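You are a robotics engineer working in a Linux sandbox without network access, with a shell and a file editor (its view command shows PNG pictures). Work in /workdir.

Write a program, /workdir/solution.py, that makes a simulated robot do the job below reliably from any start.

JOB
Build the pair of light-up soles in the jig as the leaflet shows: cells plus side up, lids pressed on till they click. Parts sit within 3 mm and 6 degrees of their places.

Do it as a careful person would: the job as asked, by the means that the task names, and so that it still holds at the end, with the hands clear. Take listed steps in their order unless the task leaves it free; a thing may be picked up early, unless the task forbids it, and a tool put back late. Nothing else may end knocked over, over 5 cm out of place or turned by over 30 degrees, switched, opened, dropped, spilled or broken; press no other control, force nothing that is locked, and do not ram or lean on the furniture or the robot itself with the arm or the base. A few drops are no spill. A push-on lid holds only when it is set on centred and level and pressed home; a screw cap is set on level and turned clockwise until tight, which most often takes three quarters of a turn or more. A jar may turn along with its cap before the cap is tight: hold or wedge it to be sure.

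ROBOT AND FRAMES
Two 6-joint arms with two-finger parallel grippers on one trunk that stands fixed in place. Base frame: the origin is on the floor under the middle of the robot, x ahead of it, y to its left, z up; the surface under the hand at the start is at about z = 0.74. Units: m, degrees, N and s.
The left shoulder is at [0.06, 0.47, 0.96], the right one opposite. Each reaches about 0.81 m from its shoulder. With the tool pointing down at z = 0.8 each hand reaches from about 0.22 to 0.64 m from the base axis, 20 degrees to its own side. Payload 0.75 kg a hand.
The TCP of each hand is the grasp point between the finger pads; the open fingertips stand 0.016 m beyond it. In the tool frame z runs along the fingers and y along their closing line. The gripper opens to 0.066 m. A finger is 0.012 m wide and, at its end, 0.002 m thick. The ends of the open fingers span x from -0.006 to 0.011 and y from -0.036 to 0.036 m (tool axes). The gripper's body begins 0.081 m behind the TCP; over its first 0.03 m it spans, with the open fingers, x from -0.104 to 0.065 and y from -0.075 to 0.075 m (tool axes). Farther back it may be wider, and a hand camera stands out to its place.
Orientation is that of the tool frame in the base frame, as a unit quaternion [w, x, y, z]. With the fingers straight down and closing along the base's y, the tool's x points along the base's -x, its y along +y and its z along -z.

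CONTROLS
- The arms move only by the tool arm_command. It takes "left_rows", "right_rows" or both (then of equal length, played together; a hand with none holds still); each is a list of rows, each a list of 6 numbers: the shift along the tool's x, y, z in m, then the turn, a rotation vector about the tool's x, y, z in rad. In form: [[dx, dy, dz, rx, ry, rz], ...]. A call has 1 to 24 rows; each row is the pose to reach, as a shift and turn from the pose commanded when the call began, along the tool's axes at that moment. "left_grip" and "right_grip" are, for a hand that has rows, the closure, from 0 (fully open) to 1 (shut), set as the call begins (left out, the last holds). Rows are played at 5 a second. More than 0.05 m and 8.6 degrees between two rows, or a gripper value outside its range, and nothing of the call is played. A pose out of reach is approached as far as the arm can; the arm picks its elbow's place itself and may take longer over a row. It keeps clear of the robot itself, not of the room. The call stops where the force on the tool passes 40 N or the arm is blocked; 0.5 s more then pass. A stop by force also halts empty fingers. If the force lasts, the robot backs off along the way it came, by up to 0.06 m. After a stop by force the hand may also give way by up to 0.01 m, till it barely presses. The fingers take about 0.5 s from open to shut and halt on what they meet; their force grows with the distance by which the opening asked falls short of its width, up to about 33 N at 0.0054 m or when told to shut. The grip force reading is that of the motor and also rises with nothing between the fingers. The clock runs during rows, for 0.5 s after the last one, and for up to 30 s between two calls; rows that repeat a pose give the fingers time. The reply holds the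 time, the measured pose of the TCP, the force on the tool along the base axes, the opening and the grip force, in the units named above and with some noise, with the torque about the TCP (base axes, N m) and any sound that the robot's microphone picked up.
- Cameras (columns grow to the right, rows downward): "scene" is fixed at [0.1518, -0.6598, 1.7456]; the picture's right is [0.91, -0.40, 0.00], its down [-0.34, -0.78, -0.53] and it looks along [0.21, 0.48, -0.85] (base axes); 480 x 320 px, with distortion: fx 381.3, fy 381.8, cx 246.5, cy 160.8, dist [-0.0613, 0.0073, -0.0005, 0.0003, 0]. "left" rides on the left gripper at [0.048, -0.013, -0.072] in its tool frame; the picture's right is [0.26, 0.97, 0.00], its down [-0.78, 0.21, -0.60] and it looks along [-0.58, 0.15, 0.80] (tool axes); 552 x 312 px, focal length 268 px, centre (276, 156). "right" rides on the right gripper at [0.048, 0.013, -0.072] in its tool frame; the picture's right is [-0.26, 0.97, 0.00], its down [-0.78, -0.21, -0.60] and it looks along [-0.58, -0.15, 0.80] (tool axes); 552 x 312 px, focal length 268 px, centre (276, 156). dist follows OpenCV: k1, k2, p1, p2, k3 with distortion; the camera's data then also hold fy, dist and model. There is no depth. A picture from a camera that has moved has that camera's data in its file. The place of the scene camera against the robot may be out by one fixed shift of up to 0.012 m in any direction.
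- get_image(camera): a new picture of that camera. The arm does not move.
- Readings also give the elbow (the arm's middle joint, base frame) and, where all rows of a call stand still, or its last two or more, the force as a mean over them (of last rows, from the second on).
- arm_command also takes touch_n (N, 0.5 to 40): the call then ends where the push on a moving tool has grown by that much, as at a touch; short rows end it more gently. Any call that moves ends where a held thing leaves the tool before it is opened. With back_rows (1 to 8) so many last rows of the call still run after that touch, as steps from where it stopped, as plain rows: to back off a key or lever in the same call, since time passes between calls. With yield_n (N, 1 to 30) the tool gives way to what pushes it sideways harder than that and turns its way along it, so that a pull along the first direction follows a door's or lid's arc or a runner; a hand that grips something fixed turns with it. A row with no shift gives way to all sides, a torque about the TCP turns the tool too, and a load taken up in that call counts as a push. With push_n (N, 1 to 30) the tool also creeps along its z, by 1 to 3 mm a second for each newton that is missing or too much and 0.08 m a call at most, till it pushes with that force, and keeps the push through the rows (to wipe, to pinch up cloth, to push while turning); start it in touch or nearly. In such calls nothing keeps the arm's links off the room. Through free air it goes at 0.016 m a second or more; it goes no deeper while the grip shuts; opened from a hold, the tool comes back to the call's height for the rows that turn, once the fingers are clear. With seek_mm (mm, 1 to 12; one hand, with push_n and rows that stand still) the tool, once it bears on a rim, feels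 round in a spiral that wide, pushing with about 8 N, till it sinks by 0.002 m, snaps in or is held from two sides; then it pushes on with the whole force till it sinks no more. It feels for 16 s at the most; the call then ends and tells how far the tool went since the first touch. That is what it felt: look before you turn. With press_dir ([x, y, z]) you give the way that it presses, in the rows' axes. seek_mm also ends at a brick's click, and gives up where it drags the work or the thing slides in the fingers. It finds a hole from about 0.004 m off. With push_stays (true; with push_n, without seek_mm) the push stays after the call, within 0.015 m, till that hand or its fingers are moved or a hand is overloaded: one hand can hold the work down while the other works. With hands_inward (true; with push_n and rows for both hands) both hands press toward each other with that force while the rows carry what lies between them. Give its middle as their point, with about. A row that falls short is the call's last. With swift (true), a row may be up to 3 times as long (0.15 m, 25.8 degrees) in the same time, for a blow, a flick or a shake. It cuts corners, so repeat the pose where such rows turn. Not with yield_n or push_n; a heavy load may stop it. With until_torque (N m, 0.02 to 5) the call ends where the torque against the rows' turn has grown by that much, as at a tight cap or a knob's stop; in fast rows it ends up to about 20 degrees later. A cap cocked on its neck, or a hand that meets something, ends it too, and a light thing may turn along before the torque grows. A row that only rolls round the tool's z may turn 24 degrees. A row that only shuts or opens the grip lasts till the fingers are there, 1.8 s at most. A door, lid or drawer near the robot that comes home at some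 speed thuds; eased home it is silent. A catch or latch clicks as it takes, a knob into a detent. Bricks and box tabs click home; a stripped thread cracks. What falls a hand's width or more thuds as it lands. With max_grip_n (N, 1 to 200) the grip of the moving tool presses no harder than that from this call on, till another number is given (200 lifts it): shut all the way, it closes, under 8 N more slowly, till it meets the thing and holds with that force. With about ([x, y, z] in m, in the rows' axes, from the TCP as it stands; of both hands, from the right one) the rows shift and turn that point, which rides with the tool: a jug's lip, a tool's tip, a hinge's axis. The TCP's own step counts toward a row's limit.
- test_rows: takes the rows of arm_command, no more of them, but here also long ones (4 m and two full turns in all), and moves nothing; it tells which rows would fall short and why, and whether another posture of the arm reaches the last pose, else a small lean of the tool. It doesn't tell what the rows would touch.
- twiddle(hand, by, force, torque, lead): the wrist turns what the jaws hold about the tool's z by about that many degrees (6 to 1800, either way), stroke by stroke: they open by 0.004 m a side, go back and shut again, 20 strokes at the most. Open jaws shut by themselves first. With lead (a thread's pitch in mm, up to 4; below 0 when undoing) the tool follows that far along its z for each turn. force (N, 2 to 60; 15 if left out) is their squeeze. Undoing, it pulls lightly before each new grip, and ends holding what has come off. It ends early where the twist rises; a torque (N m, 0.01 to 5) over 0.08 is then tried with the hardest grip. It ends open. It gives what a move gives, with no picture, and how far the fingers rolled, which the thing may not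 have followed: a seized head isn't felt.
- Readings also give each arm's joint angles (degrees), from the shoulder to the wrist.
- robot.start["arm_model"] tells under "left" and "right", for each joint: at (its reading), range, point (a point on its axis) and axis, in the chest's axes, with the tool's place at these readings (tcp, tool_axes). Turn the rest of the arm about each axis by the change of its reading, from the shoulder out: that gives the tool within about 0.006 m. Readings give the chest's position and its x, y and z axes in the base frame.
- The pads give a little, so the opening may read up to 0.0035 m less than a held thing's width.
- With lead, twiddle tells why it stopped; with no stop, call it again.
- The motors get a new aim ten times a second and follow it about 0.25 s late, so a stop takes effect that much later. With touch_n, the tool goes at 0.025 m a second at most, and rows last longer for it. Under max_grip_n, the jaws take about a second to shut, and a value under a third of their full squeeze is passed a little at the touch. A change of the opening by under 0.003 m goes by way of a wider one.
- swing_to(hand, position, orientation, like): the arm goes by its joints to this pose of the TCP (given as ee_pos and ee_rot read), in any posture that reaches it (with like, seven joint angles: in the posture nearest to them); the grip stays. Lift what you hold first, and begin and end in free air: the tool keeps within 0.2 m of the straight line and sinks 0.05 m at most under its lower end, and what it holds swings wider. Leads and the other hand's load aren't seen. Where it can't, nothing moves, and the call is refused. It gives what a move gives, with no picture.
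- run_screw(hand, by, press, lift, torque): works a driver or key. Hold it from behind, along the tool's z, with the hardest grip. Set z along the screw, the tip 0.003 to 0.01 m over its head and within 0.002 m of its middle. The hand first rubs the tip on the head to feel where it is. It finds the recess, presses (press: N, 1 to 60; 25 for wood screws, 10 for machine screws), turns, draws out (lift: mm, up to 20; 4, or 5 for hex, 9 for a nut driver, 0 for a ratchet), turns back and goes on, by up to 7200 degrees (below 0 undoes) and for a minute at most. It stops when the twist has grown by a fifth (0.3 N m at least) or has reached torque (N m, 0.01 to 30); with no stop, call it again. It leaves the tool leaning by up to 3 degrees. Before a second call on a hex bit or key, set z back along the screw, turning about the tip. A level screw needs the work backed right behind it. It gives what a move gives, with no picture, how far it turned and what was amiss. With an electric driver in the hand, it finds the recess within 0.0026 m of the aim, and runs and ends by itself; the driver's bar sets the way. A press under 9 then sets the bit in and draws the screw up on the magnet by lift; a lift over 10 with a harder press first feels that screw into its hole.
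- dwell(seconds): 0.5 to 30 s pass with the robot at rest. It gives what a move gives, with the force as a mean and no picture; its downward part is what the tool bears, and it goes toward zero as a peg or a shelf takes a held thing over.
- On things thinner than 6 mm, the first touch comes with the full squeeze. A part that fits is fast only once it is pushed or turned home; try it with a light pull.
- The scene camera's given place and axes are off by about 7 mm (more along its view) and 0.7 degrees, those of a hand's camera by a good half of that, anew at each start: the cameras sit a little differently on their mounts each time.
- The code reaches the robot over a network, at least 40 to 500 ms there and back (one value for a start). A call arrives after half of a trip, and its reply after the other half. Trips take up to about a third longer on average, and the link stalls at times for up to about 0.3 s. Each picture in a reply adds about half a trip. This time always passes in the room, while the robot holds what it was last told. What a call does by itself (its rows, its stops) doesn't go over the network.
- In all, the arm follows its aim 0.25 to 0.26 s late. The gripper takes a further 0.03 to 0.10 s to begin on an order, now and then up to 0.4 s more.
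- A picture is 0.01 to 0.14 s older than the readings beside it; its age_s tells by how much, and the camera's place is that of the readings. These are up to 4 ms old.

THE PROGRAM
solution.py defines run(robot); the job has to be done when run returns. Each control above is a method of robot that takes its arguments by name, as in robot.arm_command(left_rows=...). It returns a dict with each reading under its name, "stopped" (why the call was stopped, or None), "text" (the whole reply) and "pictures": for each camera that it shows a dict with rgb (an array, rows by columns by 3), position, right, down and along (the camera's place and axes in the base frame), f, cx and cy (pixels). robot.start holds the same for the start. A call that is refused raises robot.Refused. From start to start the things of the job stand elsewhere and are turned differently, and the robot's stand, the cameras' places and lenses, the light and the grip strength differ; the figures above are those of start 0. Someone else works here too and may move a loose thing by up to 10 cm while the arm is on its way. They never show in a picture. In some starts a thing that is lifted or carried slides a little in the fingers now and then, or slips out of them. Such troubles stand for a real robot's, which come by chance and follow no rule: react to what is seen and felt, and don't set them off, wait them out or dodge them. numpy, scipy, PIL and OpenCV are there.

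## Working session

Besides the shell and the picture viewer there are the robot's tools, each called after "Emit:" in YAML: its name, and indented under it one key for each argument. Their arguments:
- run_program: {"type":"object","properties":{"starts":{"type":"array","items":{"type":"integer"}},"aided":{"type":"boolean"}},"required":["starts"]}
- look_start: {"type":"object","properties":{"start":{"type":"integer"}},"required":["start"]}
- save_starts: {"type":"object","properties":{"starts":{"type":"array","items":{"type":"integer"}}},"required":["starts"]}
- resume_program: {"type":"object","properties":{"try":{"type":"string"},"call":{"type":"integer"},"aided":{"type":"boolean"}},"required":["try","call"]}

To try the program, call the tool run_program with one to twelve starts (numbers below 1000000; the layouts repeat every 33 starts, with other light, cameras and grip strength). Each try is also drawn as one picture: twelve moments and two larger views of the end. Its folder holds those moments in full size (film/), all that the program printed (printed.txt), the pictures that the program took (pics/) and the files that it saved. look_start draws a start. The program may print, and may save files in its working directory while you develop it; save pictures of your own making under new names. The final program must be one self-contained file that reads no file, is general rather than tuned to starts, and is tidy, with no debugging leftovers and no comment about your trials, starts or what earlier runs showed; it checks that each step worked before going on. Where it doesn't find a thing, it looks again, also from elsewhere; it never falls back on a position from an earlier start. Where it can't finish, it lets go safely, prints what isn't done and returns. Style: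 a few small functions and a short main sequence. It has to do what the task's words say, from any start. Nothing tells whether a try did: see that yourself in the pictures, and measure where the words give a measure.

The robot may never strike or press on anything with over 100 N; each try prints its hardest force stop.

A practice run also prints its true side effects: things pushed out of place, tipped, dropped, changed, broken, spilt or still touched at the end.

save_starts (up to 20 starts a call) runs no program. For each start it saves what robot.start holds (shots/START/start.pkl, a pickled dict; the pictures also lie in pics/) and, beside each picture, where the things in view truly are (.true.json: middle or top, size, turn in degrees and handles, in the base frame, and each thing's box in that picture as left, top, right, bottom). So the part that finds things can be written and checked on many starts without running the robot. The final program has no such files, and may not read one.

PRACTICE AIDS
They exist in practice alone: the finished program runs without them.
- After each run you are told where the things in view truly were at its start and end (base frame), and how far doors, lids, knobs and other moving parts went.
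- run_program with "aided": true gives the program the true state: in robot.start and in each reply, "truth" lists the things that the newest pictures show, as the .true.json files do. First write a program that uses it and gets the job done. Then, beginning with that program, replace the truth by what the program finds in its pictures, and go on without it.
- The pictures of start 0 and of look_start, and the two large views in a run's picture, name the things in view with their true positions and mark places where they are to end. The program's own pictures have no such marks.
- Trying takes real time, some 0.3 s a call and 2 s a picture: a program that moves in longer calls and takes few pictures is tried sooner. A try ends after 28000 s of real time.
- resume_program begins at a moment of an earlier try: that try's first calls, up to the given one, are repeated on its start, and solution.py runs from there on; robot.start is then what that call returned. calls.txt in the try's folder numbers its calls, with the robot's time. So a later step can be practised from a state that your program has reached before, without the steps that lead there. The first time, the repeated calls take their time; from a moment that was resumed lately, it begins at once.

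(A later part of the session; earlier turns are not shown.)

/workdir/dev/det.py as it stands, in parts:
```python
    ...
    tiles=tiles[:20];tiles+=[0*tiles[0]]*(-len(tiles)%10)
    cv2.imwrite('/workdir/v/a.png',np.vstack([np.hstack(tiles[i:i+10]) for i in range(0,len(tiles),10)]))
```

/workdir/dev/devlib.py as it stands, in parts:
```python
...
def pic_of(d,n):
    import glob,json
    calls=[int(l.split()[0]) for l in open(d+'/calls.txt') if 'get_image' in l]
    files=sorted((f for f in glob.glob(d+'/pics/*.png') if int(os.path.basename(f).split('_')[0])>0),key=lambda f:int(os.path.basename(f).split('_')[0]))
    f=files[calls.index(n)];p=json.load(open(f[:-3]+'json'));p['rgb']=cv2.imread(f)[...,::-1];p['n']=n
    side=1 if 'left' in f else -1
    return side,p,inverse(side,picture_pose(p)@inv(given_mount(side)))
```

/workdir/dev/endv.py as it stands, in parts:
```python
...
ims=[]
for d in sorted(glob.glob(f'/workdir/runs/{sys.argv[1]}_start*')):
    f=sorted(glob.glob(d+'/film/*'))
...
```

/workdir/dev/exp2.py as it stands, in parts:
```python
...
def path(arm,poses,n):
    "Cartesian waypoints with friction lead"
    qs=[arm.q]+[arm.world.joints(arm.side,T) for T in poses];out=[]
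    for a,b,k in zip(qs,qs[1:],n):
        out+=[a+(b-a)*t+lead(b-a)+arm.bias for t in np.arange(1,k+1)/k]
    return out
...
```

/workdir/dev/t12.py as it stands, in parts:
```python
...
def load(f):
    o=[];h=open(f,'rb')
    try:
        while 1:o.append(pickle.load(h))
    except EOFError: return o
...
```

Emit:
run_program:
  starts: [99,102,104,107,110,113,116,119,122,125,128,131]
  aided: false

```text
start 99: the program ran to its end; ended at 1121 s after 610 calls; force stops 1, the hardest at 40 N; side effects: none; picture: runs/027_start99/film.png
truly, at the start (base frame, m): left outsole middle [0.465, 0.182, 0.747], turned -90.0 degrees; left midsole middle [0.501, -0.494, 0.749], turned -65.0 degrees; left ball cushion middle [0.268, 0.222, 0.744], turned -178.0 degrees; left toe cushion middle [0.273, -0.359, 0.744], turned 76.0 degrees; shank middle [0.317, 0.162, 0.744], turned 167.0 degrees; heel light middle [0.594, 0.402, 0.748], turned -67.0 degrees; coin cell middle [0.404, 0.411, 0.758], turned -89.0 degrees; right outsole middle [0.402, -0.229, 0.747], turned 101.0 degrees; right midsole middle [0.511, 0.298, 0.749], turned -84.0 degrees; right ball cushion middle [0.254, -0.224, 0.744], turned 128.0 degrees; heel light middle [0.363, -0.333, 0.748], turned -26.0 degrees; coin cell middle [0.568, -0.368, 0.758], turned -127.0 degrees; cell lid middle [0.278, 0.415, 0.745], turned -20.0 degrees; cell lid middle [0.571, -0.095, 0.745], turned -63.0 degrees; cell rest middle [0.568, -0.368, 0.748], turned -127.0 degrees; sole leaflet middle [0.717, -0.12, 0.873], turned -89.0 degrees
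truly, at the end (base frame, m): left outsole middle [0.386, 0.027, 0.755], turned -90.0 degrees; left midsole middle [0.387, 0.027, 0.761], turned -90.0 degrees; left ball cushion middle [0.417, 0.027, 0.768], turned -90.0 degrees; left toe cushion middle [0.455, 0.027, 0.768], turned -90.0 degrees; shank middle [0.373, 0.027, 0.769], turned -90.0 degrees; heel light middle [0.328, 0.026, 0.76], turned -89.0 degrees; right outsole middle [0.384, -0.078, 0.755], turned -90.0 degrees; right midsole middle [0.385, -0.077, 0.761], turned -91.0 degrees; cell lid middle [0.328, 0.026, 0.77], turned 82.0 degrees; cell lid middle [0.326, -0.076, 0.77], turned 35.0 degrees; cell rest middle [0.568, -0.368, 0.748], turned -127.0 degrees; sole leaflet middle [0.717, -0.12, 0.873], turned -89.0 degrees; insole bundle middle [0.745, -0.445, 0.755], turned -10.0 degrees; cell rest middle [0.404, 0.411, 0.748], turned -89.0 degrees

start 102: the program ran to its end; ended at 1244 s after 814 calls; force stops 0; side effects: none; picture: runs/027_start102/film.png
truly, at the start (base frame, m): left outsole middle [0.41, 0.457, 0.747], turned -10.0 degrees; left midsole middle [0.491, -0.137, 0.749], turned 84.0 degrees; left ball cushion middle [0.719, 0.276, 0.744], turned -178.0 degrees; left toe cushion middle [0.554, -0.26, 0.744], turned 161.0 degrees; shank middle [0.473, 0.616, 0.744], turned -106.0 degrees; heel light middle [0.733, 0.402, 0.748], turned -19.0 degrees; right outsole middle [0.584, 0.006, 0.747], turned 93.0 degrees; right midsole middle [0.581, 0.406, 0.749], turned -82.0 degrees; right ball cushion middle [0.401, -0.013, 0.744], turned 178.0 degrees; right toe cushion middle [0.352, 0.236, 0.744], turned -52.0 degrees; shank middle [0.573, -0.324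, 0.744], turned -151.0 degrees; heel light middle [0.356, -0.124, 0.748], turned -89.0 degrees; coin cell middle [0.689, -0.173, 0.758], turned -55.0 degrees; cell lid middle [0.65, 0.543, 0.745], turned 83.0 degrees; cell lid middle [0.486, -0.28, 0.745], turned 145.0 degrees
truly, at the end (base frame, m): left outsole middle [0.536, 0.227, 0.755], turned -90.0 degrees; left midsole middle [0.536, 0.227, 0.761], turned -89.0 degrees; left toe cushion middle [0.605, 0.228, 0.768], turned -89.0 degrees; shank middle [0.524, 0.226, 0.769], turned 90.0 degrees; heel light middle [0.478, 0.225, 0.76], turned -89.0 degrees; right outsole middle [0.535, 0.122, 0.755], turned -90.0 degrees; right midsole middle [0.535, 0.122, 0.761], turned -90.0 degrees; right ball cushion middle [0.565, 0.122, 0.768], turned -91.0 degrees; right toe cushion middle [0.603, 0.122, 0.768], turned -90.0 degrees; shank middle [0.522, 0.123, 0.769], turned 89.0 degrees; heel light middle [0.476, 0.123, 0.76], turned -90.0 degrees; coin cell middle [0.476, 0.123, 0.763], turned -44.0 degrees; cell lid middle [0.478, 0.225, 0.77], turned 167.0 degrees; cell lid middle [0.476, 0.123, 0.77], turned -127.0 degrees

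start 104: the program ran to its end; ended at 1160 s after 730 calls; force stops 0; side effects: none; picture: runs/027_start104/film.png
truly, at the start (base frame, m): left outsole middle [0.62, 0.103, 0.747], turned 179.0 degrees; left midsole middle [0.377, -0.106, 0.749], turned 121.0 degrees; left ball cushion middle [0.376, 0.416, 0.744], turned 87.0 degrees; left toe cushion middle [0.233, 0.047, 0.744], turned 20.0 degrees; shank middle [0.264, 0.328, 0.744], turned -30.0 degrees; heel light middle [0.31, 0.461, 0.748], turned -111.0 degrees; coin cell middle [0.522, 0.451, 0.758], turned -110.0 degrees; right outsole middle [0.284, -0.318, 0.747], turned 164.0 degrees; right midsole middle [0.63, 0.477, 0.749], turned 13.0 degrees; right ball cushion middle [0.535, -0.083, 0.744], turned 48.0 degrees; right toe cushion middle [0.532, 0.284, 0.744], turned 154.0 degrees; shank middle [0.536, -0.143, 0.744], turned 92.0 degrees; heel light middle [0.451, -0.257, 0.748], turned 12.0 degrees; coin cell middle [0.573, -0.213, 0.758], turned -93.0 degrees; cell lid middle [0.339, 0.523, 0.745], turned -41.0 degrees; cell lid middle [0.543, -0.013, 0.745], turned -150.0 degrees
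truly, at the end (base frame, m): left outsole middle [0.436, 0.177, 0.755], turned -90.0 degrees; left midsole middle [0.437, 0.177, 0.761], turned -90.0 degrees; left ball cushion middle [0.467, 0.178, 0.768], turned -90.0 degrees; left toe cushion middle [0.505, 0.177, 0.768], turned -90.0 degrees; shank middle [0.423, 0.177, 0.769], turned 90.0 degrees; heel light middle [0.378, 0.176, 0.76], turned -90.0 degrees; right outsole middle [0.435, 0.073, 0.755], turned -89.0 degrees; right midsole middle [0.435, 0.072, 0.761], turned -89.0 degrees; right ball cushion middle [0.465, 0.073, 0.768], turned -89.0 degrees; right toe cushion middle [0.503, 0.074, 0.768], turned -89.0 degrees; shank middle [0.421, 0.072, 0.769], turned -89.0 degrees; heel light middle [0.375, 0.072, 0.76], turned -89.0 degrees; cell lid middle [0.378, 0.176, 0.77], turned -3.0 degrees; cell lid middle [0.375, 0.072, 0.77], turned -129.0 degrees; cell rest middle [0.522, 0.451, 0.748], turned -110.0 degrees; cell rest middle [0.573, -0.213, 0.748], turned -93.0 degrees

start 107: the program ran to its end; ended at 1189 s after 706 calls; force stops 0; side effects: none; picture: runs/027_start107/film.png
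truly, at the start (base frame, m): left outsole middle [0.468, 0.252, 0.747], turned -89.0 degrees; left midsole middle [0.335, -0.351, 0.749], turned 20.0 degrees; left toe cushion middle [0.297, 0.048, 0.744], turned -117.0 degrees; shank middle [0.67, 0.404, 0.744], turned 3.0 degrees; heel light middle [0.68, 0.181, 0.748], turned -17.0 degrees; coin cell middle [0.622, 0.373, 0.758], turned -89.0 degrees; right outsole middle [0.602, -0.147, 0.747], turned -86.0 degrees; right midsole middle [0.482, 0.423, 0.749], turned -174.0 degrees; right ball cushion middle [0.36, -0.123, 0.744], turned 2.0 degrees; right toe cushion middle [0.699, 0.463, 0.744], turned 15.0 degrees; shank middle [0.29, -0.108, 0.744], turned 54.0 degrees; heel light middle [0.46, -0.198, 0.748], turned 112.0 degrees; coin cell middle [0.673, -0.26, 0.758], turned -83.0 degrees; cell lid middle [0.665, 0.075, 0.745], turned 11.0 degrees; cell lid middle [0.452, -0.111, 0.745], turned 136.0 degrees; cell rest middle [0.622, 0.373, 0.748], turned -89.0 degrees
truly, at the end (base frame, m): left outsole middle [0.485, 0.078, 0.755], turned -90.0 degrees; left midsole middle [0.485, 0.078, 0.761], turned -90.0 degrees; left toe cushion middle [0.553, 0.078, 0.768], turned -90.0 degrees; shank middle [0.472, 0.078, 0.769], turned -90.0 degrees; heel light middle [0.427, 0.078, 0.76], turned -90.0 degrees; right outsole middle [0.485, -0.028, 0.755], turned -90.0 degrees; right midsole middle [0.485, -0.028, 0.761], turned -90.0 degrees; right ball cushion middle [0.516, -0.029, 0.768], turned -90.0 degrees; right toe cushion middle [0.554, -0.028, 0.768], turned -89.0 degrees; shank middle [0.472, -0.028, 0.769], turned -90.0 degrees; heel light middle [0.426, -0.028, 0.76], turned 90.0 degrees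; coin cell middle [0.426, -0.029, 0.763], turned -65.0 degrees; cell lid middle [0.427, 0.078, 0.77], turned 54.0 degrees; cell lid middle [0.426, -0.028, 0.77], turned 77.0 degrees; cell rest middle [0.622, 0.373, 0.748], turned -89.0 degrees

start 110: the program ran to its end; ended at 1063 s after 625 calls; force stops 0; side effects: none; picture: runs/027_start110/film.png
truly, at the start (base frame, m): left outsole middle [0.487, 0.209, 0.747], turned -93.0 degrees; left midsole middle [0.32, -0.313, 0.749], turned -83.0 degrees; left ball cushion middle [0.316, 0.257, 0.744], turned 51.0 degrees; left toe cushion middle [0.311, -0.141, 0.744], turned -130.0 degrees; shank middle [0.241, 0.078, 0.744], turned 121.0 degrees; heel light middle [0.251, 0.341, 0.748], turned -122.0 degrees; right outsole middle [0.462, -0.162, 0.747], turned -92.0 degrees; right midsole middle [0.47, 0.322, 0.749], turned -95.0 degrees; right ball cushion middle [0.247, -0.03, 0.744], turned -11.0 degrees; right toe cushion middle [0.4, 0.427, 0.744], turned 135.0 degrees; shank middle [0.465, -0.449, 0.744], turned 152.0 degrees; heel light middle [0.63, -0.391, 0.748], turned -10.0 degrees; coin cell middle [0.506, -0.331, 0.758], turned -63.0 degrees; cell lid middle [0.473, 0.465, 0.745], turned 21.0 degrees; cell lid middle [0.607, -0.145, 0.745], turned 93.0 degrees; cell rest middle [0.506, -0.331, 0.748], turned -63.0 degrees
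truly, at the end (base frame, m): left outsole middle [0.436, 0.077, 0.755], turned -90.0 degrees; left midsole middle [0.436, 0.077, 0.761], turned -90.0 degrees; left ball cushion middle [0.468, 0.077, 0.768], turned -90.0 degrees; left toe cushion middle [0.505, 0.077, 0.768], turned -91.0 degrees; shank middle [0.424, 0.076, 0.769], turned -90.0 degrees; heel light middle [0.377, 0.076, 0.76], turned -90.0 degrees; right outsole middle [0.434, -0.027, 0.755], turned -90.0 degrees; right midsole middle [0.434, -0.027, 0.761], turned -90.0 degrees; right ball cushion middle [0.465, -0.027, 0.768], turned -90.0 degrees; right toe cushion middle [0.502, -0.026, 0.768], turned -90.0 degrees; shank middle [0.422, -0.026, 0.769], turned 89.0 degrees; heel light middle [0.375, -0.026, 0.76], turned -90.0 degrees; cell lid middle [0.377, 0.076, 0.77], turned 45.0 degrees; cell lid middle [0.375, -0.026, 0.77], turned 103.0 degrees; cell rest middle [0.506, -0.331, 0.748], turned -63.0 degrees

start 113: the program ran to its end; ended at 1136 s after 679 calls; force stops 0; side effects: none; picture: runs/027_start113/film.png
truly, at the start (base frame, m): left outsole middle [0.47, 0.185, 0.747], turned 89.0 degrees; left midsole middle [0.502, -0.274, 0.749], turned -88.0 degrees; left ball cushion middle [0.252, 0.1, 0.744], turned 58.0 degrees; left toe cushion middle [0.247, -0.079, 0.744], turned -12.0 degrees; shank middle [0.247, 0.307, 0.744], turned 36.0 degrees; heel light middle [0.303, 0.483, 0.748], turned -49.0 degrees; coin cell middle [0.472, 0.298, 0.758], turned -70.0 degrees; right outsole middle [0.434, -0.161, 0.747], turned -89.0 degrees; right midsole middle [0.685, 0.4, 0.749], turned 176.0 degrees; right ball cushion middle [0.284, -0.25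, 0.744], turned -157.0 degrees; right toe cushion middle [0.318, 0.257, 0.744], turned -33.0 degrees; shank middle [0.309, -0.479, 0.744], turned 157.0 degrees; heel light middle [0.384, -0.386, 0.748], turned 101.0 degrees; cell lid middle [0.555, 0.302, 0.745], turned 82.0 degrees; cell lid middle [0.585, -0.021, 0.745], turned -154.0 degrees; cell rest middle [0.472, 0.298, 0.748], turned -70.0 degrees
truly, at the end (base frame, m): left outsole middle [0.436, 0.077, 0.755], turned -90.0 degrees; left midsole middle [0.437, 0.077, 0.761], turned -90.0 degrees; left ball cushion middle [0.467, 0.077, 0.768], turned -91.0 degrees; left toe cushion middle [0.505, 0.077, 0.768], turned -91.0 degrees; shank middle [0.424, 0.077, 0.769], turned 90.0 degrees; heel light middle [0.378, 0.076, 0.76], turned 90.0 degrees; right outsole middle [0.435, -0.027, 0.755], turned -91.0 degrees; right midsole middle [0.436, -0.027, 0.761], turned -91.0 degrees; shank middle [0.423, -0.026, 0.769], turned 89.0 degrees; heel light middle [0.377, -0.025, 0.76], turned 89.0 degrees; cell lid middle [0.378, 0.076, 0.77], turned 65.0 degrees; cell lid middle [0.377, -0.025, 0.77], turned -105.0 degrees; cell rest middle [0.472, 0.298, 0.748], turned -70.0 degrees

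start 116: the program ran to its end; ended at 1111 s after 666 calls; force stops 0; side effects: none; picture: runs/027_start116/film.png
truly, at the start (base frame, m): left outsole middle [0.458, 0.218, 0.747], turned -90.0 degrees; left midsole middle [0.676, -0.222, 0.749], turned 92.0 degrees; left ball cushion middle [0.261, 0.183, 0.744], turned 82.0 degrees; left toe cushion middle [0.439, -0.293, 0.744], turned 100.0 degrees; shank middle [0.536, 0.488, 0.744], turned 109.0 degrees; heel light middle [0.335, 0.429, 0.748], turned 3.0 degrees; coin cell middle [0.434, 0.47, 0.758], turned -53.0 degrees; right outsole middle [0.43, -0.157, 0.747], turned -98.0 degrees; right midsole middle [0.429, 0.327, 0.749], turned -97.0 degrees; right ball cushion middle [0.246, -0.275, 0.744], turned 161.0 degrees; right toe cushion middle [0.257, 0.441, 0.744], turned -68.0 degrees; shank middle [0.243, 0.089, 0.744], turned -62.0 degrees; coin cell middle [0.456, -0.379, 0.758], turned -57.0 degrees; cell lid middle [0.6, 0.481, 0.745], turned 114.0 degrees; cell lid middle [0.689, -0.397, 0.745], turned 35.0 degrees; cell rest middle [0.456, -0.379, 0.748], turned -57.0 degrees
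truly, at the end (base frame, m): left outsole middle [0.435, 0.078, 0.755], turned -90.0 degrees; left midsole middle [0.436, 0.077, 0.761], turned -90.0 degrees; left ball cushion middle [0.466, 0.077, 0.768], turned -90.0 degrees; left toe cushion middle [0.504, 0.077, 0.768], turned -91.0 degrees; shank middle [0.422, 0.077, 0.769], turned -90.0 degrees; heel light middle [0.376, 0.077, 0.76], turned 89.0 degrees; right outsole middle [0.435, -0.028, 0.755], turned -90.0 degrees; right midsole middle [0.436, -0.028, 0.761], turned -90.0 degrees; right ball cushion middle [0.466, -0.028, 0.768], turned -89.0 degrees; right toe cushion middle [0.503, -0.027, 0.768], turned -90.0 degrees; shank middle [0.422, -0.028, 0.769], turned -90.0 degrees; cell lid middle [0.376, 0.077, 0.77], turned 52.0 degrees; cell lid middle [0.376, -0.027, 0.77], turned 65.0 degrees; cell rest middle [0.456, -0.379, 0.748], turned -57.0 degrees; sole leaflet middle [0.719, 0.111, 0.873], turned -103.0 degrees; insole bundle middle [0.795, -0.395, 0.755], turned -10.0 degrees

start 119: the program ran to its end; ended at 1411 s after 790 calls; force stops 0; side effects: none; picture: runs/027_start119/film.png
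truly, at the start (base frame, m): left outsole middle [0.47, 0.243, 0.747], turned -98.0 degrees; left midsole middle [0.469, -0.237, 0.749], turned -113.0 degrees; left ball cushion middle [0.291, 0.265, 0.744], turned 32.0 degrees; left toe cushion middle [0.229, 0.004, 0.744], turned 97.0 degrees; shank middle [0.57, 0.485, 0.744], turned 45.0 degrees; heel light middle [0.346, 0.556, 0.748], turned -59.0 degrees; coin cell middle [0.65, 0.411, 0.758], turned -94.0 degrees; right outsole middle [0.616, 0.056, 0.747], turned -179.0 degrees; right midsole middle [0.412, 0.413, 0.749], turned -91.0 degrees; right ball cushion middle [0.503, -0.39, 0.744], turned 22.0 degrees; right toe cushion middle [0.266, 0.381, 0.744], turned -77.0 degrees; heel light middle [0.7, -0.365, 0.748], turned -100.0 degrees; coin cell middle [0.642, -0.306, 0.758], turned -81.0 degrees; cell lid middle [0.459, 0.545, 0.745], turned 134.0 degrees; cell lid middle [0.617, -0.159, 0.745], turned 178.0 degrees; cell rest middle [0.642, -0.306, 0.748], turned -81.0 degrees
truly, at the end (base frame, m): left outsole middle [0.436, 0.127, 0.755], turned -90.0 degrees; left midsole middle [0.437, 0.127, 0.761], turned -90.0 degrees; left ball cushion middle [0.468, 0.127, 0.768], turned -90.0 degrees; left toe cushion middle [0.505, 0.127, 0.768], turned -90.0 degrees; shank middle [0.424, 0.126, 0.769], turned -90.0 degrees; heel light middle [0.378, 0.126, 0.76], turned 90.0 degrees; right outsole middle [0.435, 0.022, 0.755], turned -90.0 degrees; right midsole middle [0.435, 0.022, 0.761], turned -90.0 degrees; right ball cushion middle [0.466, 0.023, 0.768], turned -89.0 degrees; right toe cushion middle [0.503, 0.023, 0.768], turned -90.0 degrees; shank middle [0.423, 0.023, 0.769],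 turned -89.0 degrees; heel light middle [0.377, 0.022, 0.76], turned -90.0 degrees; cell lid middle [0.378, 0.126, 0.77], turned 158.0 degrees; cell lid middle [0.377, 0.022, 0.77], turned -162.0 degrees; cell rest middle [0.642, -0.306, 0.748], turned -81.0 degrees

start 122: the program ran to its end; ended at 1097 s after 701 calls; force stops 0; side effects: none; picture: runs/027_start122/film.png
truly, at the start (base frame, m): left outsole middle [0.493, 0.156, 0.747], turned -91.0 degrees; left midsole middle [0.429, -0.457, 0.749], turned -63.0 degrees; left ball cushion middle [0.331, 0.167, 0.744], turned -91.0 degrees; shank middle [0.317, 0.288, 0.744], turned -148.0 degrees; heel light middle [0.305, 0.052, 0.748], turned -155.0 degrees; coin cell middle [0.64, 0.375, 0.758], turned -65.0 degrees; right outsole middle [0.489, -0.227, 0.747], turned -96.0 degrees; right midsole middle [0.501, 0.259, 0.749], turned -95.0 degrees; right ball cushion middle [0.32, -0.334, 0.744], turned 179.0 degrees; right toe cushion middle [0.448, 0.382, 0.744], turned -115.0 degrees; shank middle [0.659, -0.326, 0.744], turned 51.0 degrees; heel light middle [0.289, -0.26, 0.748], turned -93.0 degrees; coin cell middle [0.527, -0.322, 0.758], turned -75.0 degrees; cell lid middle [0.31, 0.227, 0.745], turned 125.0 degrees; cell lid middle [0.668, -0.186, 0.745], turned -81.0 degrees; cell rest middle [0.527, -0.322, 0.748], turned -75.0 degrees
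truly, at the end (base frame, m): left outsole middle [0.485, 0.028, 0.755], turned -90.0 degrees; left midsole middle [0.484, 0.028, 0.761], turned -90.0 degrees; left ball cushion middle [0.515, 0.028, 0.768], turned -90.0 degrees; left toe cushion middle [0.553, 0.029, 0.768], turned -89.0 degrees; shank middle [0.471, 0.028, 0.769], turned -89.0 degrees; heel light middle [0.425, 0.027, 0.76], turned -89.0 degrees; right outsole middle [0.485, -0.077, 0.755], turned -90.0 degrees; right midsole middle [0.485, -0.076, 0.761], turned -90.0 degrees; right ball cushion middle [0.516, -0.076, 0.768], turned -90.0 degrees; right toe cushion middle [0.553, -0.076, 0.768], turned -89.0 degrees; shank middle [0.472, -0.075, 0.769], turned 89.0 degrees; heel light middle [0.426, -0.075, 0.76], turned 90.0 degrees; coin cell middle [0.426, -0.075, 0.763], turned -124.0 degrees; cell lid middle [0.425, 0.027, 0.77], turned -24.0 degrees; cell lid middle [0.426, -0.075, 0.77], turned -6.0 degrees; cell rest middle [0.527, -0.322, 0.748], turned -75.0 degrees

start 125: the program ran to its end; ended at 1399 s after 663 calls; force stops 0; side effects: none; picture: runs/027_start125/film.png
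truly, at the start (base frame, m): left outsole middle [0.406, 0.163, 0.747], turned -89.0 degrees; left midsole middle [0.478, -0.31, 0.749], turned -157.0 degrees; left ball cushion middle [0.257, 0.082, 0.744], turned 49.0 degrees; left toe cushion middle [0.357, -0.476, 0.744], turned -87.0 degrees; shank middle [0.582, 0.173, 0.744], turned 167.0 degrees; heel light middle [0.677, 0.384, 0.748], turned -78.0 degrees; coin cell middle [0.445, 0.412, 0.758], turned -120.0 degrees; right outsole middle [0.535, -0.522, 0.747], turned -71.0 degrees; right midsole middle [0.416, 0.295, 0.749], turned -114.0 degrees; right ball cushion middle [0.304, -0.333, 0.744], turned 95.0 degrees; right toe cushion middle [0.279, -0.071, 0.744], turned 163.0 degrees; shank middle [0.259, -0.238, 0.744], turned -76.0 degrees; heel light middle [0.357, -0.194, 0.748], turned -173.0 degrees; coin cell middle [0.626, -0.392, 0.758], turned -116.0 degrees; cell lid middle [0.555, 0.284, 0.745], turned 134.0 degrees; sole leaflet middle [0.735, -0.051, 0.873], turned -92.0 degrees
truly, at the end (base frame, m): left outsole middle [0.435, 0.028, 0.755], turned -90.0 degrees; left midsole middle [0.435, 0.028, 0.761], turned -90.0 degrees; left ball cushion middle [0.466, 0.029, 0.768], turned -90.0 degrees; left toe cushion middle [0.503, 0.028, 0.768], turned -90.0 degrees; shank middle [0.422, 0.028, 0.769], turned -90.0 degrees; heel light middle [0.377, 0.027, 0.76], turned -90.0 degrees; coin cell middle [0.376, 0.028, 0.763], turned 12.0 degrees; right outsole middle [0.436, -0.078, 0.755], turned -90.0 degrees; right midsole middle [0.436, -0.078, 0.761], turned -90.0 degrees; right ball cushion middle [0.467, -0.078, 0.768], turned -90.0 degrees; shank middle [0.423, -0.077,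 0.769], turned 89.0 degrees; heel light middle [0.378, -0.077, 0.76], turned 89.0 degrees; cell lid middle [0.377, 0.027, 0.77], turned -134.0 degrees; cell lid middle [0.378, -0.077, 0.77], turned 27.0 degrees; sole leaflet middle [0.735, -0.051, 0.873], turned -92.0 degrees; cell rest middle [0.445, 0.412, 0.748], turned -120.0 degrees

start 128: the program ran to its end; ended at 1090 s after 684 calls; force stops 0; side effects: none; picture: runs/027_start128/film.png
truly, at the start (base frame, m): left outsole middle [0.247, 0.325, 0.747], turned -11.0 degrees; left midsole middle [0.559, -0.234, 0.749], turned 99.0 degrees; left ball cushion middle [0.347, 0.459, 0.744], turned 106.0 degrees; left toe cushion middle [0.377, -0.295, 0.744], turned -115.0 degrees; shank middle [0.371, 0.584, 0.744], turned 26.0 degrees; heel light middle [0.463, 0.489, 0.748], turned -122.0 degrees; coin cell middle [0.641, 0.402, 0.758], turned -89.0 degrees; right outsole middle [0.516, -0.1, 0.747], turned -104.0 degrees; right midsole middle [0.474, 0.327, 0.749], turned -78.0 degrees; right ball cushion middle [0.276, -0.087, 0.744], turned 78.0 degrees; right toe cushion middle [0.239, 0.04, 0.744], turned 166.0 degrees; shank middle [0.386, -0.209, 0.744], turned -32.0 degrees; heel light middle [0.493, -0.41, 0.748], turned -61.0 degrees; coin cell middle [0.556, -0.341, 0.758], turned -121.0 degrees; cell lid middle [0.333, -0.109, 0.745], turned -70.0 degrees; cell rest middle [0.556, -0.341, 0.748], turned -121.0 degrees
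truly, at the end (base frame, m): left outsole middle [0.436, 0.127, 0.755], turned -90.0 degrees; left midsole middle [0.436, 0.127, 0.761], turned -90.0 degrees; left ball cushion middle [0.466, 0.128, 0.768], turned -89.0 degrees; left toe cushion middle [0.504, 0.128, 0.768], turned -90.0 degrees; shank middle [0.423, 0.127, 0.769], turned 90.0 degrees; heel light middle [0.377, 0.127, 0.76], turned 90.0 degrees; right outsole middle [0.436, 0.022, 0.755], turned -90.0 degrees; right midsole middle [0.436, 0.022, 0.761], turned -89.0 degrees; right ball cushion middle [0.467, 0.022, 0.768], turned -90.0 degrees; right toe cushion middle [0.505, 0.022, 0.768], turned -89.0 degrees; shank middle [0.423, 0.021, 0.769], turned -89.0 degrees; heel light middle [0.377, 0.021, 0.76], turned 91.0 degrees; cell lid middle [0.377, 0.127, 0.77], turned -145.0 degrees; cell lid middle [0.377, 0.021, 0.77], turned -138.0 degrees; cell rest middle [0.556, -0.341, 0.748], turned -121.0 degrees

start 131: the program ran to its end; ended at 1314 s after 847 calls; force stops 0; side effects: none; picture: runs/027_start131/film.png
truly, at the start (base frame, m): left outsole middle [0.562, 0.158, 0.747], turned -91.0 degrees; left midsole middle [0.434, -0.35, 0.749], turned -87.0 degrees; left ball cushion middle [0.33, 0.138, 0.744], turned 52.0 degrees; left toe cushion middle [0.37, -0.462, 0.744], turned 47.0 degrees; shank middle [0.381, 0.239, 0.744], turned 48.0 degrees; heel light middle [0.682, 0.38, 0.748], turned -125.0 degrees; coin cell middle [0.593, 0.405, 0.758], turned -95.0 degrees; right outsole middle [0.561, -0.203, 0.747], turned -75.0 degrees; right midsole middle [0.394, 0.329, 0.749], turned -99.0 degrees; right ball cushion middle [0.345, -0.232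, 0.744], turned -50.0 degrees; right toe cushion middle [0.515, 0.461, 0.744], turned -127.0 degrees; shank middle [0.284, -0.085, 0.744], turned -45.0 degrees; heel light middle [0.506, -0.485, 0.748], turned 146.0 degrees; coin cell middle [0.629, -0.449, 0.758], turned -65.0 degrees; cell lid middle [0.536, 0.337, 0.745], turned -12.0 degrees; cell lid middle [0.294, -0.155, 0.745], turned -29.0 degrees
truly, at the end (base frame, m): left outsole middle [0.485, 0.028, 0.755], turned -90.0 degrees; left midsole middle [0.485, 0.028, 0.761], turned -90.0 degrees; left ball cushion middle [0.515, 0.028, 0.768], turned -89.0 degrees; left toe cushion middle [0.553, 0.026, 0.772], turned -90.0 degrees; shank middle [0.471, 0.028, 0.769], turned -90.0 degrees; heel light middle [0.426, 0.027, 0.76], turned 90.0 degrees; right outsole middle [0.484, -0.078, 0.755], turned -90.0 degrees; right midsole middle [0.484, -0.078, 0.761], turned -91.0 degrees; right ball cushion middle [0.515, -0.078, 0.768], turned -91.0 degrees; right toe cushion middle [0.552, -0.078, 0.768], turned -91.0 degrees; shank middle [0.472, -0.077, 0.769], turned -91.0 degrees; cell lid middle [0.426, 0.027, 0.77], turned -123.0 degrees; cell lid middle [0.426, -0.076, 0.77], turned 133.0 degrees; cell rest middle [0.629, -0.449, 0.748], turned -65.0 degrees
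```

```bash
cd /workdir; for d in runs/027_start*; do echo "$d printed=[$(cat $d/printed.txt)] snaps=$(grep -c -i 'snap' $d/calls.txt) heard=[$(grep -o -i 'heard[^|]*' $d/calls.txt | sort | uniq -c | tr '\n' ' ')] left=$(grep -c -i 'left the tool' $d/calls.txt)"; done; head -12 runs/027_start131/calls.txt | cut -c1-250; ls runs/027_start131/pics | wc -l
```

```text
runs/027_start102 printed=[] snaps=0 heard=[] left=0
runs/027_start104 printed=[] snaps=0 heard=[] left=0
runs/027_start107 printed=[] snaps=0 heard=[] left=0
runs/027_start110 printed=[] snaps=0 heard=[] left=0
runs/027_start113 printed=[] snaps=0 heard=[] left=0
runs/027_start116 printed=[] snaps=0 heard=[] left=0
runs/027_start119 printed=[] snaps=0 heard=[] left=0
runs/027_start122 printed=[] snaps=0 heard=[] left=0
runs/027_start125 printed=[] snaps=0 heard=[] left=0
runs/027_start128 printed=[] snaps=0 heard=[] left=0
runs/027_start131 printed=[] snaps=0 heard=[] left=0
runs/027_start99 printed=[] snaps=0 heard=[] left=0
1 1.9 s arm_command
2 5.0 s arm_command
3 6.9 s arm_command
4 7.0 s get_image
5 9.0 s arm_command
6 9.1 s get_image
7 11.0 s arm_command
8 11.1 s get_image
9 14.4 s arm_command
10 16.4 s arm_command
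11 16.5 s get_image
12 16.6 s get_image
644
```

View /workdir/runs/027_start131/film.png

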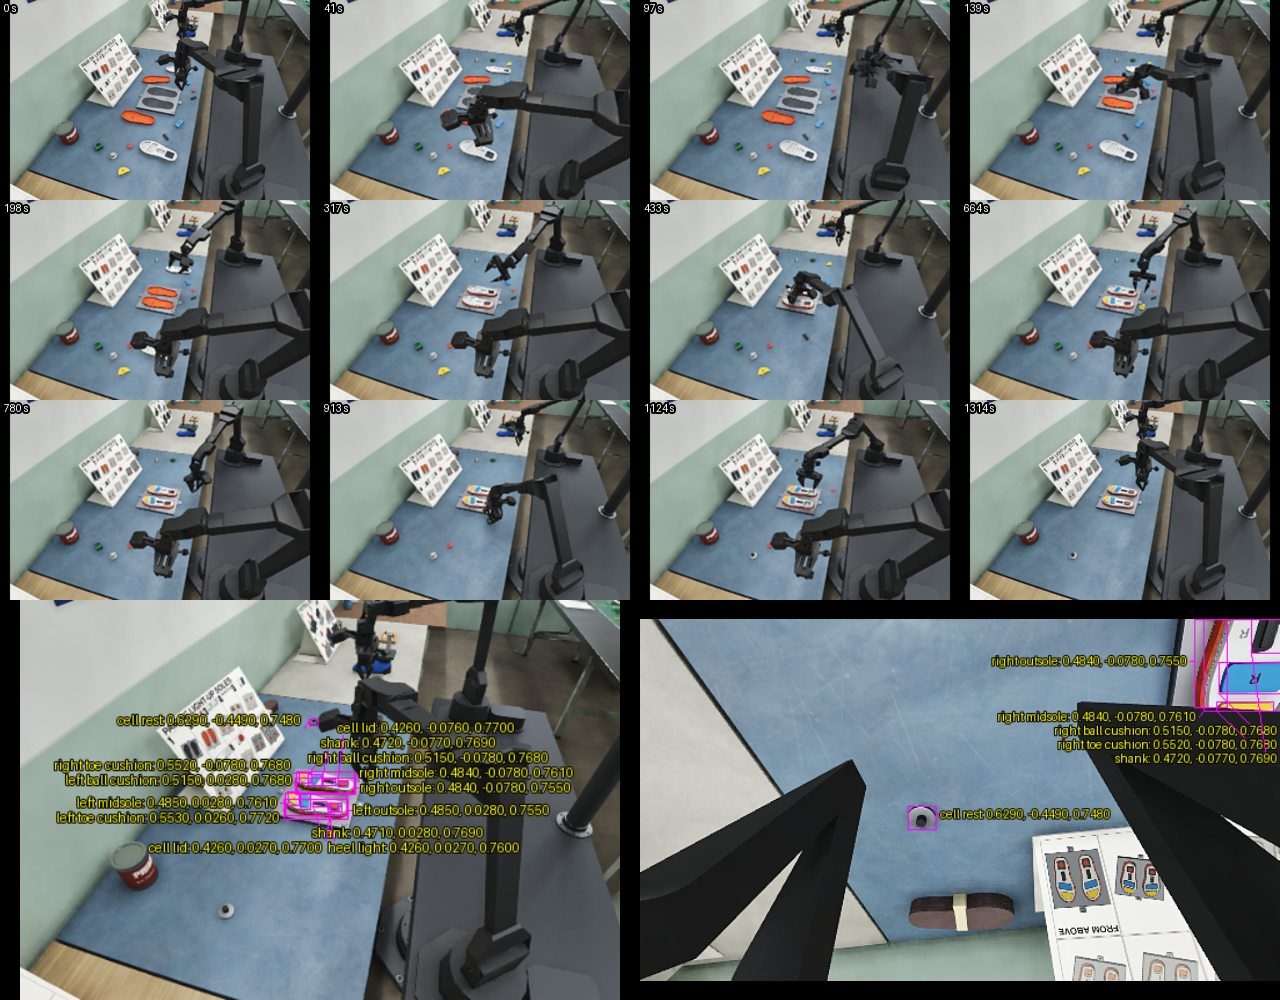

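```bash
cd /workdir; cat > dev/sheet.py <<'E'
import sys,cv2,numpy as np,glob,os
# sheet.py RUN cols scale a-b|n ... : the program's own pictures by number
d=glob.glob(f'/workdir/runs/{sys.argv[1]}')[0];cols=int(sys.argv[2]);sc=float(sys.argv[3])
have=sorted((int(os.path.basename(f).split('_')[0]),f) for f in glob.glob(d+'/pics/*.png') if 'scene' not in f);N=[]
for a in sys.argv[4:]:
    if a.startswith('last'): N+=have[-int(a[4:]):];continue
    lo,hi=(a.split('-')*2)[:2];N+=[h for h in have if int(lo)<=h[0]<=int(hi)]
L=[]
for n,f in N:
    im=cv2.resize(cv2.imread(f),None,fx=sc,fy=sc,interpolation=cv2.INTER_AREA if sc<1 else cv2.INTER_CUBIC);cv2.putText(im,os.path.basename(f)[:-4],(2,12),0,.45,(0,255,255),1);L.append(im)
while len(L)%cols:L.append(L[0]*0)
cv2.imwrite('/workdir/v/a.png',np.vstack([np.hstack(L[i:i+cols]) for i in range(0,len(L),cols)]));print(len(N))
E
awk '$2>480 && $2<700' runs/027_start131/calls.txt | grep get_image | awk '{printf "%s(%s) ",$1,$2}'; cat runs/027_start131/pics/005_left.json
```

```text
306(480.2) 310(485.7) 312(489.4) 315(495.5) 318(501.7) 320(504.6) 323(508.4) 327(513.4) 329(515.8) 332(520.4) 334(524.3) 339(534.3) 341(537.3) 344(541.0) 346(543.1) 349(548.1) 351(551.0) 358(563.2) 360(566.2) 363(570.5) 365(572.6) 367(574.3) 369(577.1) 376(589.9) 378(592.6) 381(597.0) 384(600.6) 385(600.7) 387(602.8) 389(605.8) 391(608.3) 394(615.1) 398(620.8) 401(625.5) 402(625.6) 404(629.3) 407(635.6) 408(635.7) 410(638.5) 413(642.1) 415(644.1) 416(644.3) 418(648.8) 419(648.9) 421(651.7) 429(665.3) 431(668.1) 434(671.9) 436(674.0) 438(676.8) 440(679.5) 443(686.6) 447(692.0) 449(695.7) {"position": [0.2789, 0.4739, 1.0381], "right": [0.1628, 0.9823, 0.0922], "down": [0.9582, -0.1797, 0.2229], "along": [0.2355, 0.052, -0.9705], "f": 267.7, "cx": 276.0,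 "cy": 156.0, "age_s": 0.113}
```

```bash
cd /workdir; python3 dev/sheet.py 027_start131 4 0.6 344-437
```

```text
32
```

View /workdir/v/a.png

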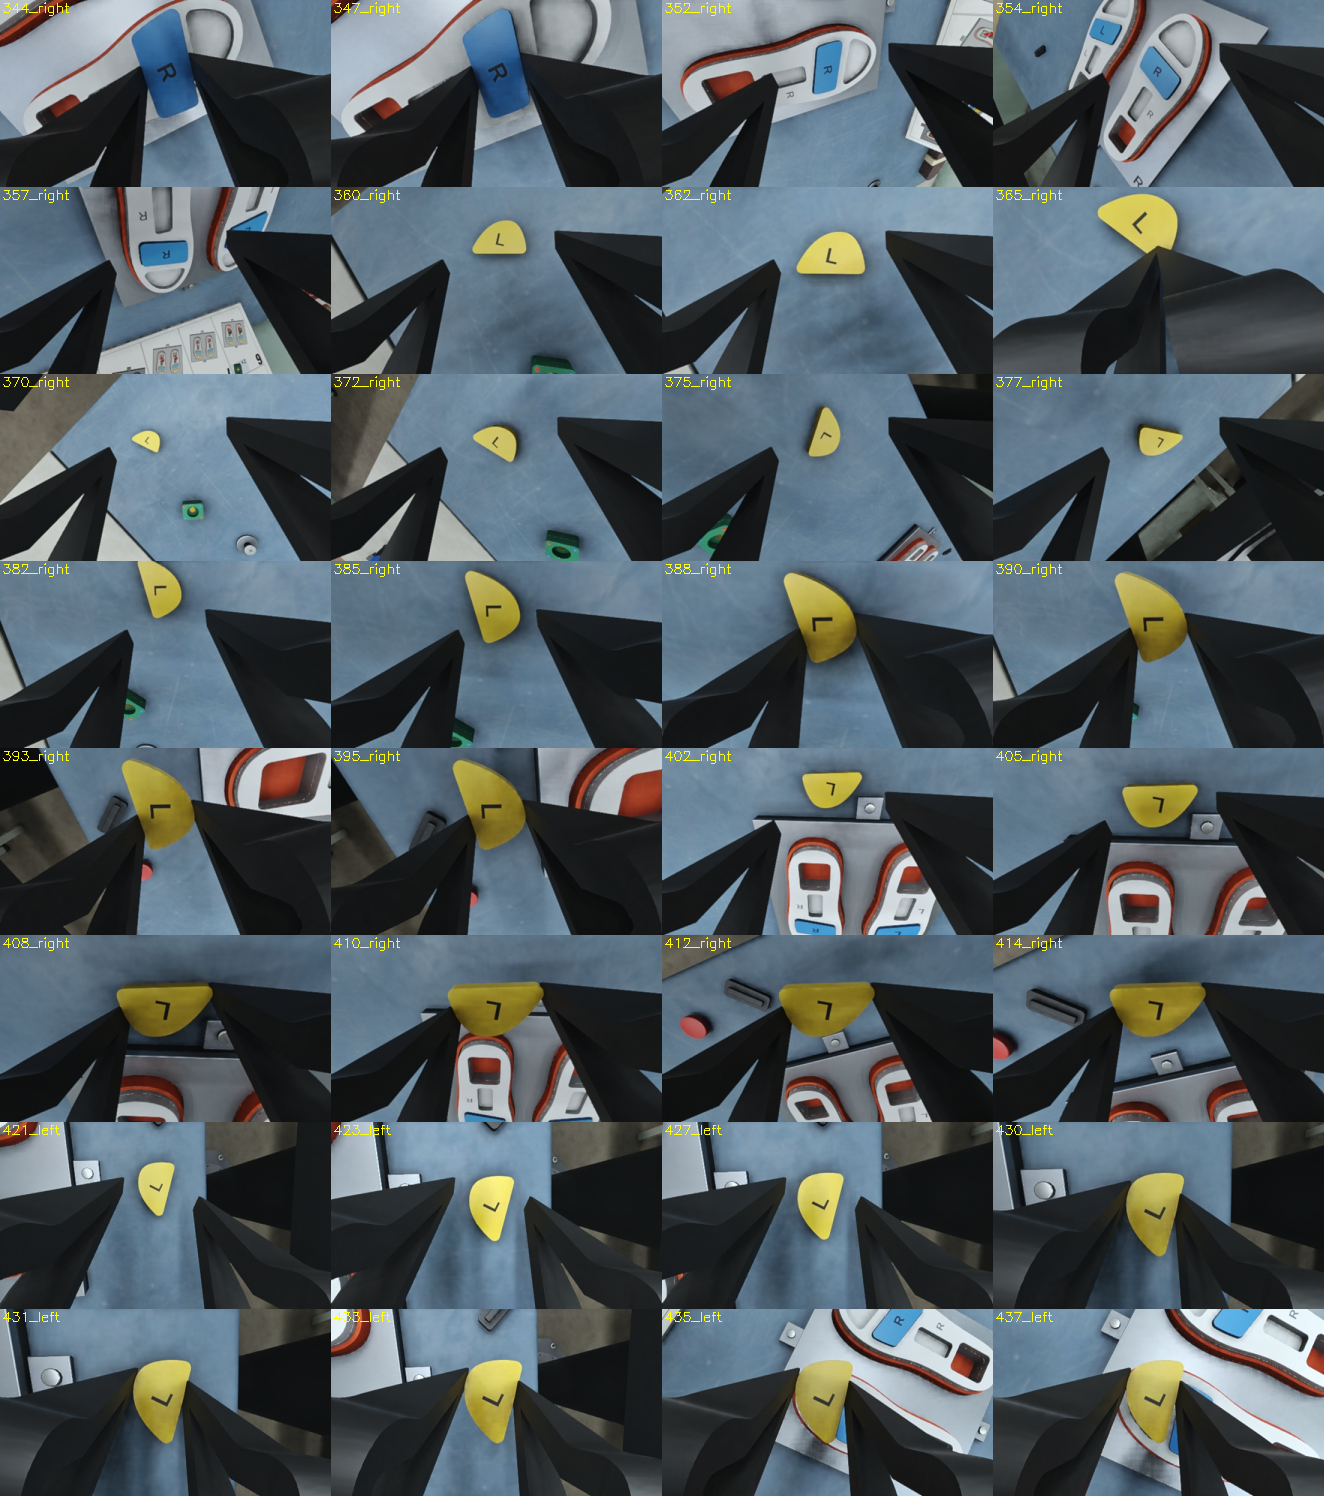

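```bash
cd /workdir; python3 dev/sheet.py 027_start131 3 0.85 438-470
```

```text
14
```

View /workdir/v/a.png

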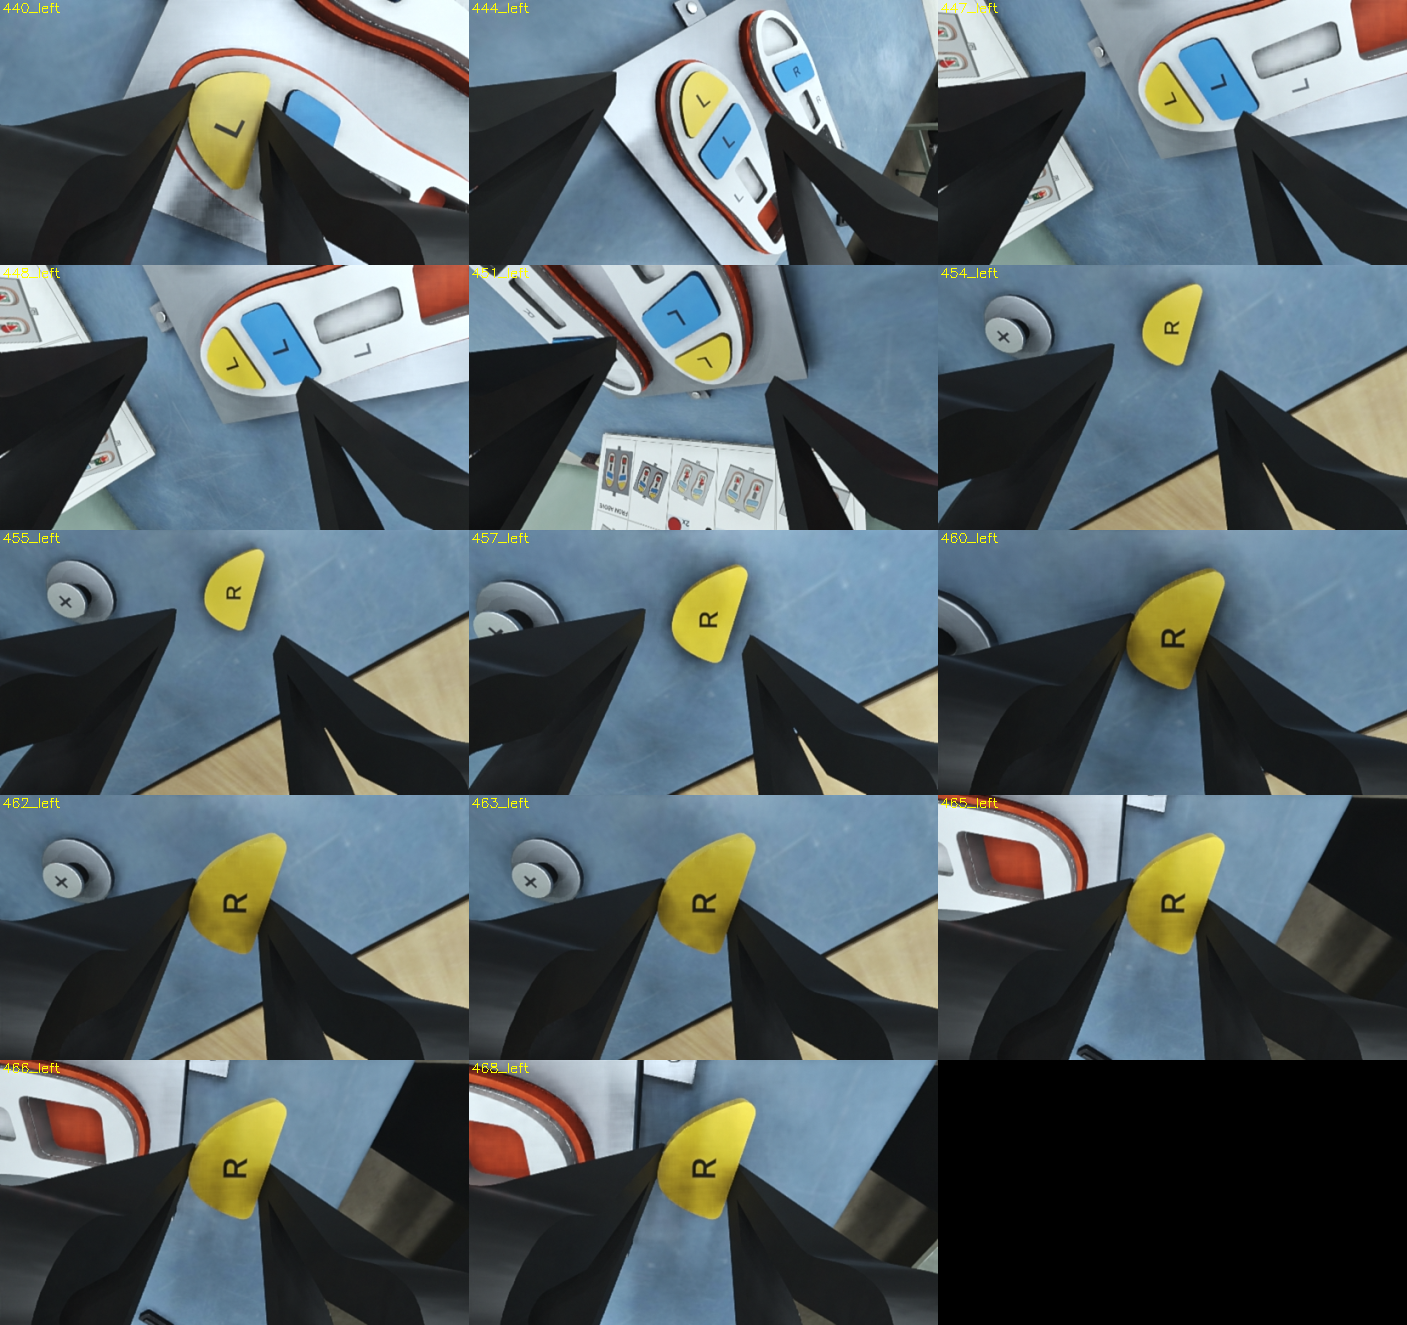

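```bash
cd /workdir; cat > dev/crop.py <<'E'
import sys,cv2,numpy as np,glob,os,json
# crop.py RUN x y z from to [half_mm] [max] : crops of the program's pictures around a point (mm)
d=glob.glob(f'/workdir/runs/{sys.argv[1]}')[0];p=np.array(list(map(float,sys.argv[2:5])))/1000;lo,hi=int(sys.argv[5]),int(sys.argv[6])
half=float(sys.argv[7])/1000 if len(sys.argv)>7 else .045;mx=int(sys.argv[8]) if len(sys.argv)>8 else 48;L=[];S=170 if mx>20 else 330
for n,f in sorted((int(os.path.basename(f).split('_')[0]),f) for f in glob.glob(d+'/pics/*.png') if 'scene' not in f):
    if not lo<=n<=hi: continue
    j=json.load(open(f[:-3]+'json'));c=np.array([j['right'],j['down'],j['along']])@(p-j['position'])
    if c[2]<.03 or c[2]>.33: continue
    u,v=j['f']*c[:2]/c[2]+[j['cx'],j['cy']];r=j['f']*half/c[2]
    if not(15<u<537 and 10<v<302): continue
    k=S/2/r;im=cv2.warpAffine(cv2.imread(f),np.array([[k,0,S/2-k*u],[0,k,S/2-k*v]]),(S,S),flags=cv2.INTER_CUBIC)
    if (im.max(2)<55).mean()>.5: continue
    cv2.putText(im,os.path.basename(f)[:-4],(2,12),0,.45,(0,255,0),1);L.append(im)
if len(L)>mx: L=[L[i] for i in np.linspace(0,len(L)-1,mx).round().astype(int)]
cols=8 if mx>20 else 4;print(len(L))
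while len(L)%cols:L.append(L[0]*0)
cv2.imwrite('/workdir/v/a.png',np.vstack([np.hstack(L[i:i+cols]) for i in range(0,len(L),cols)]))
E
python3 dev/crop.py 027_start131 553 27 772 440 900 45 56
```

```text
27
```

View /workdir/v/a.png

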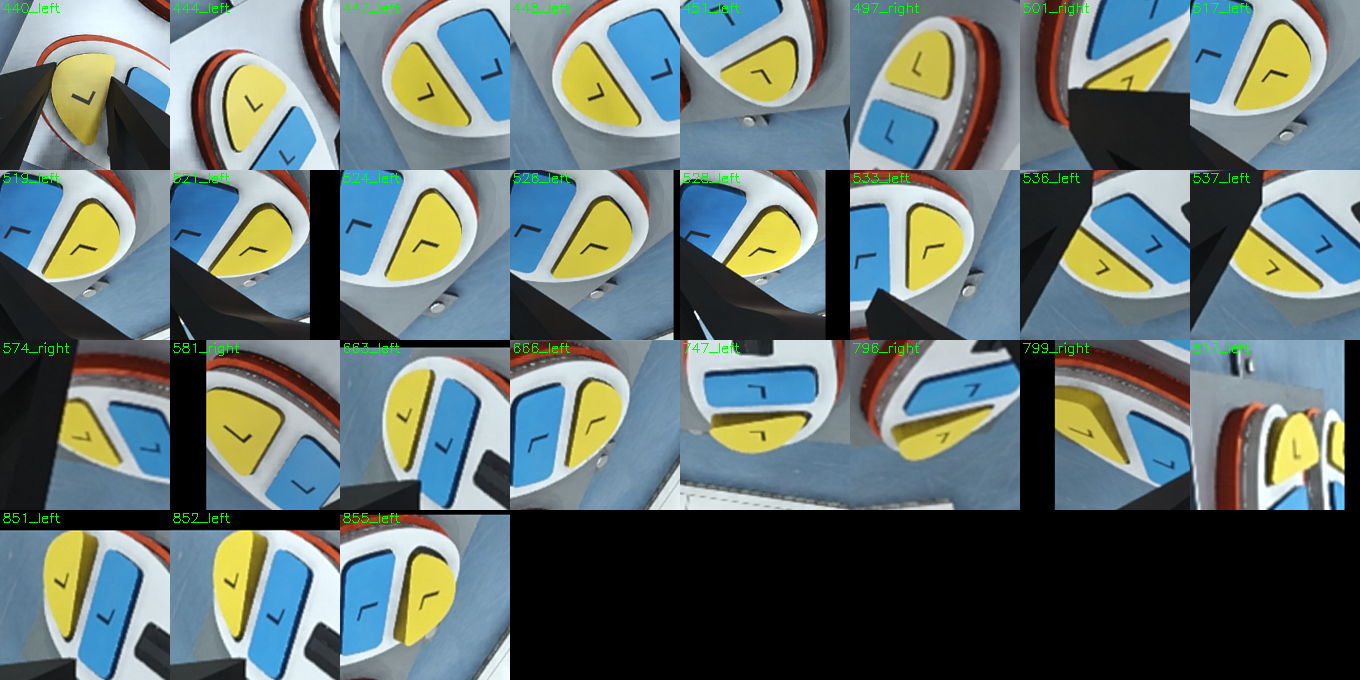

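```bash
cd /workdir; python3 dev/sheet.py 027_start131 5 0.5 663-752
```

```text
35
```

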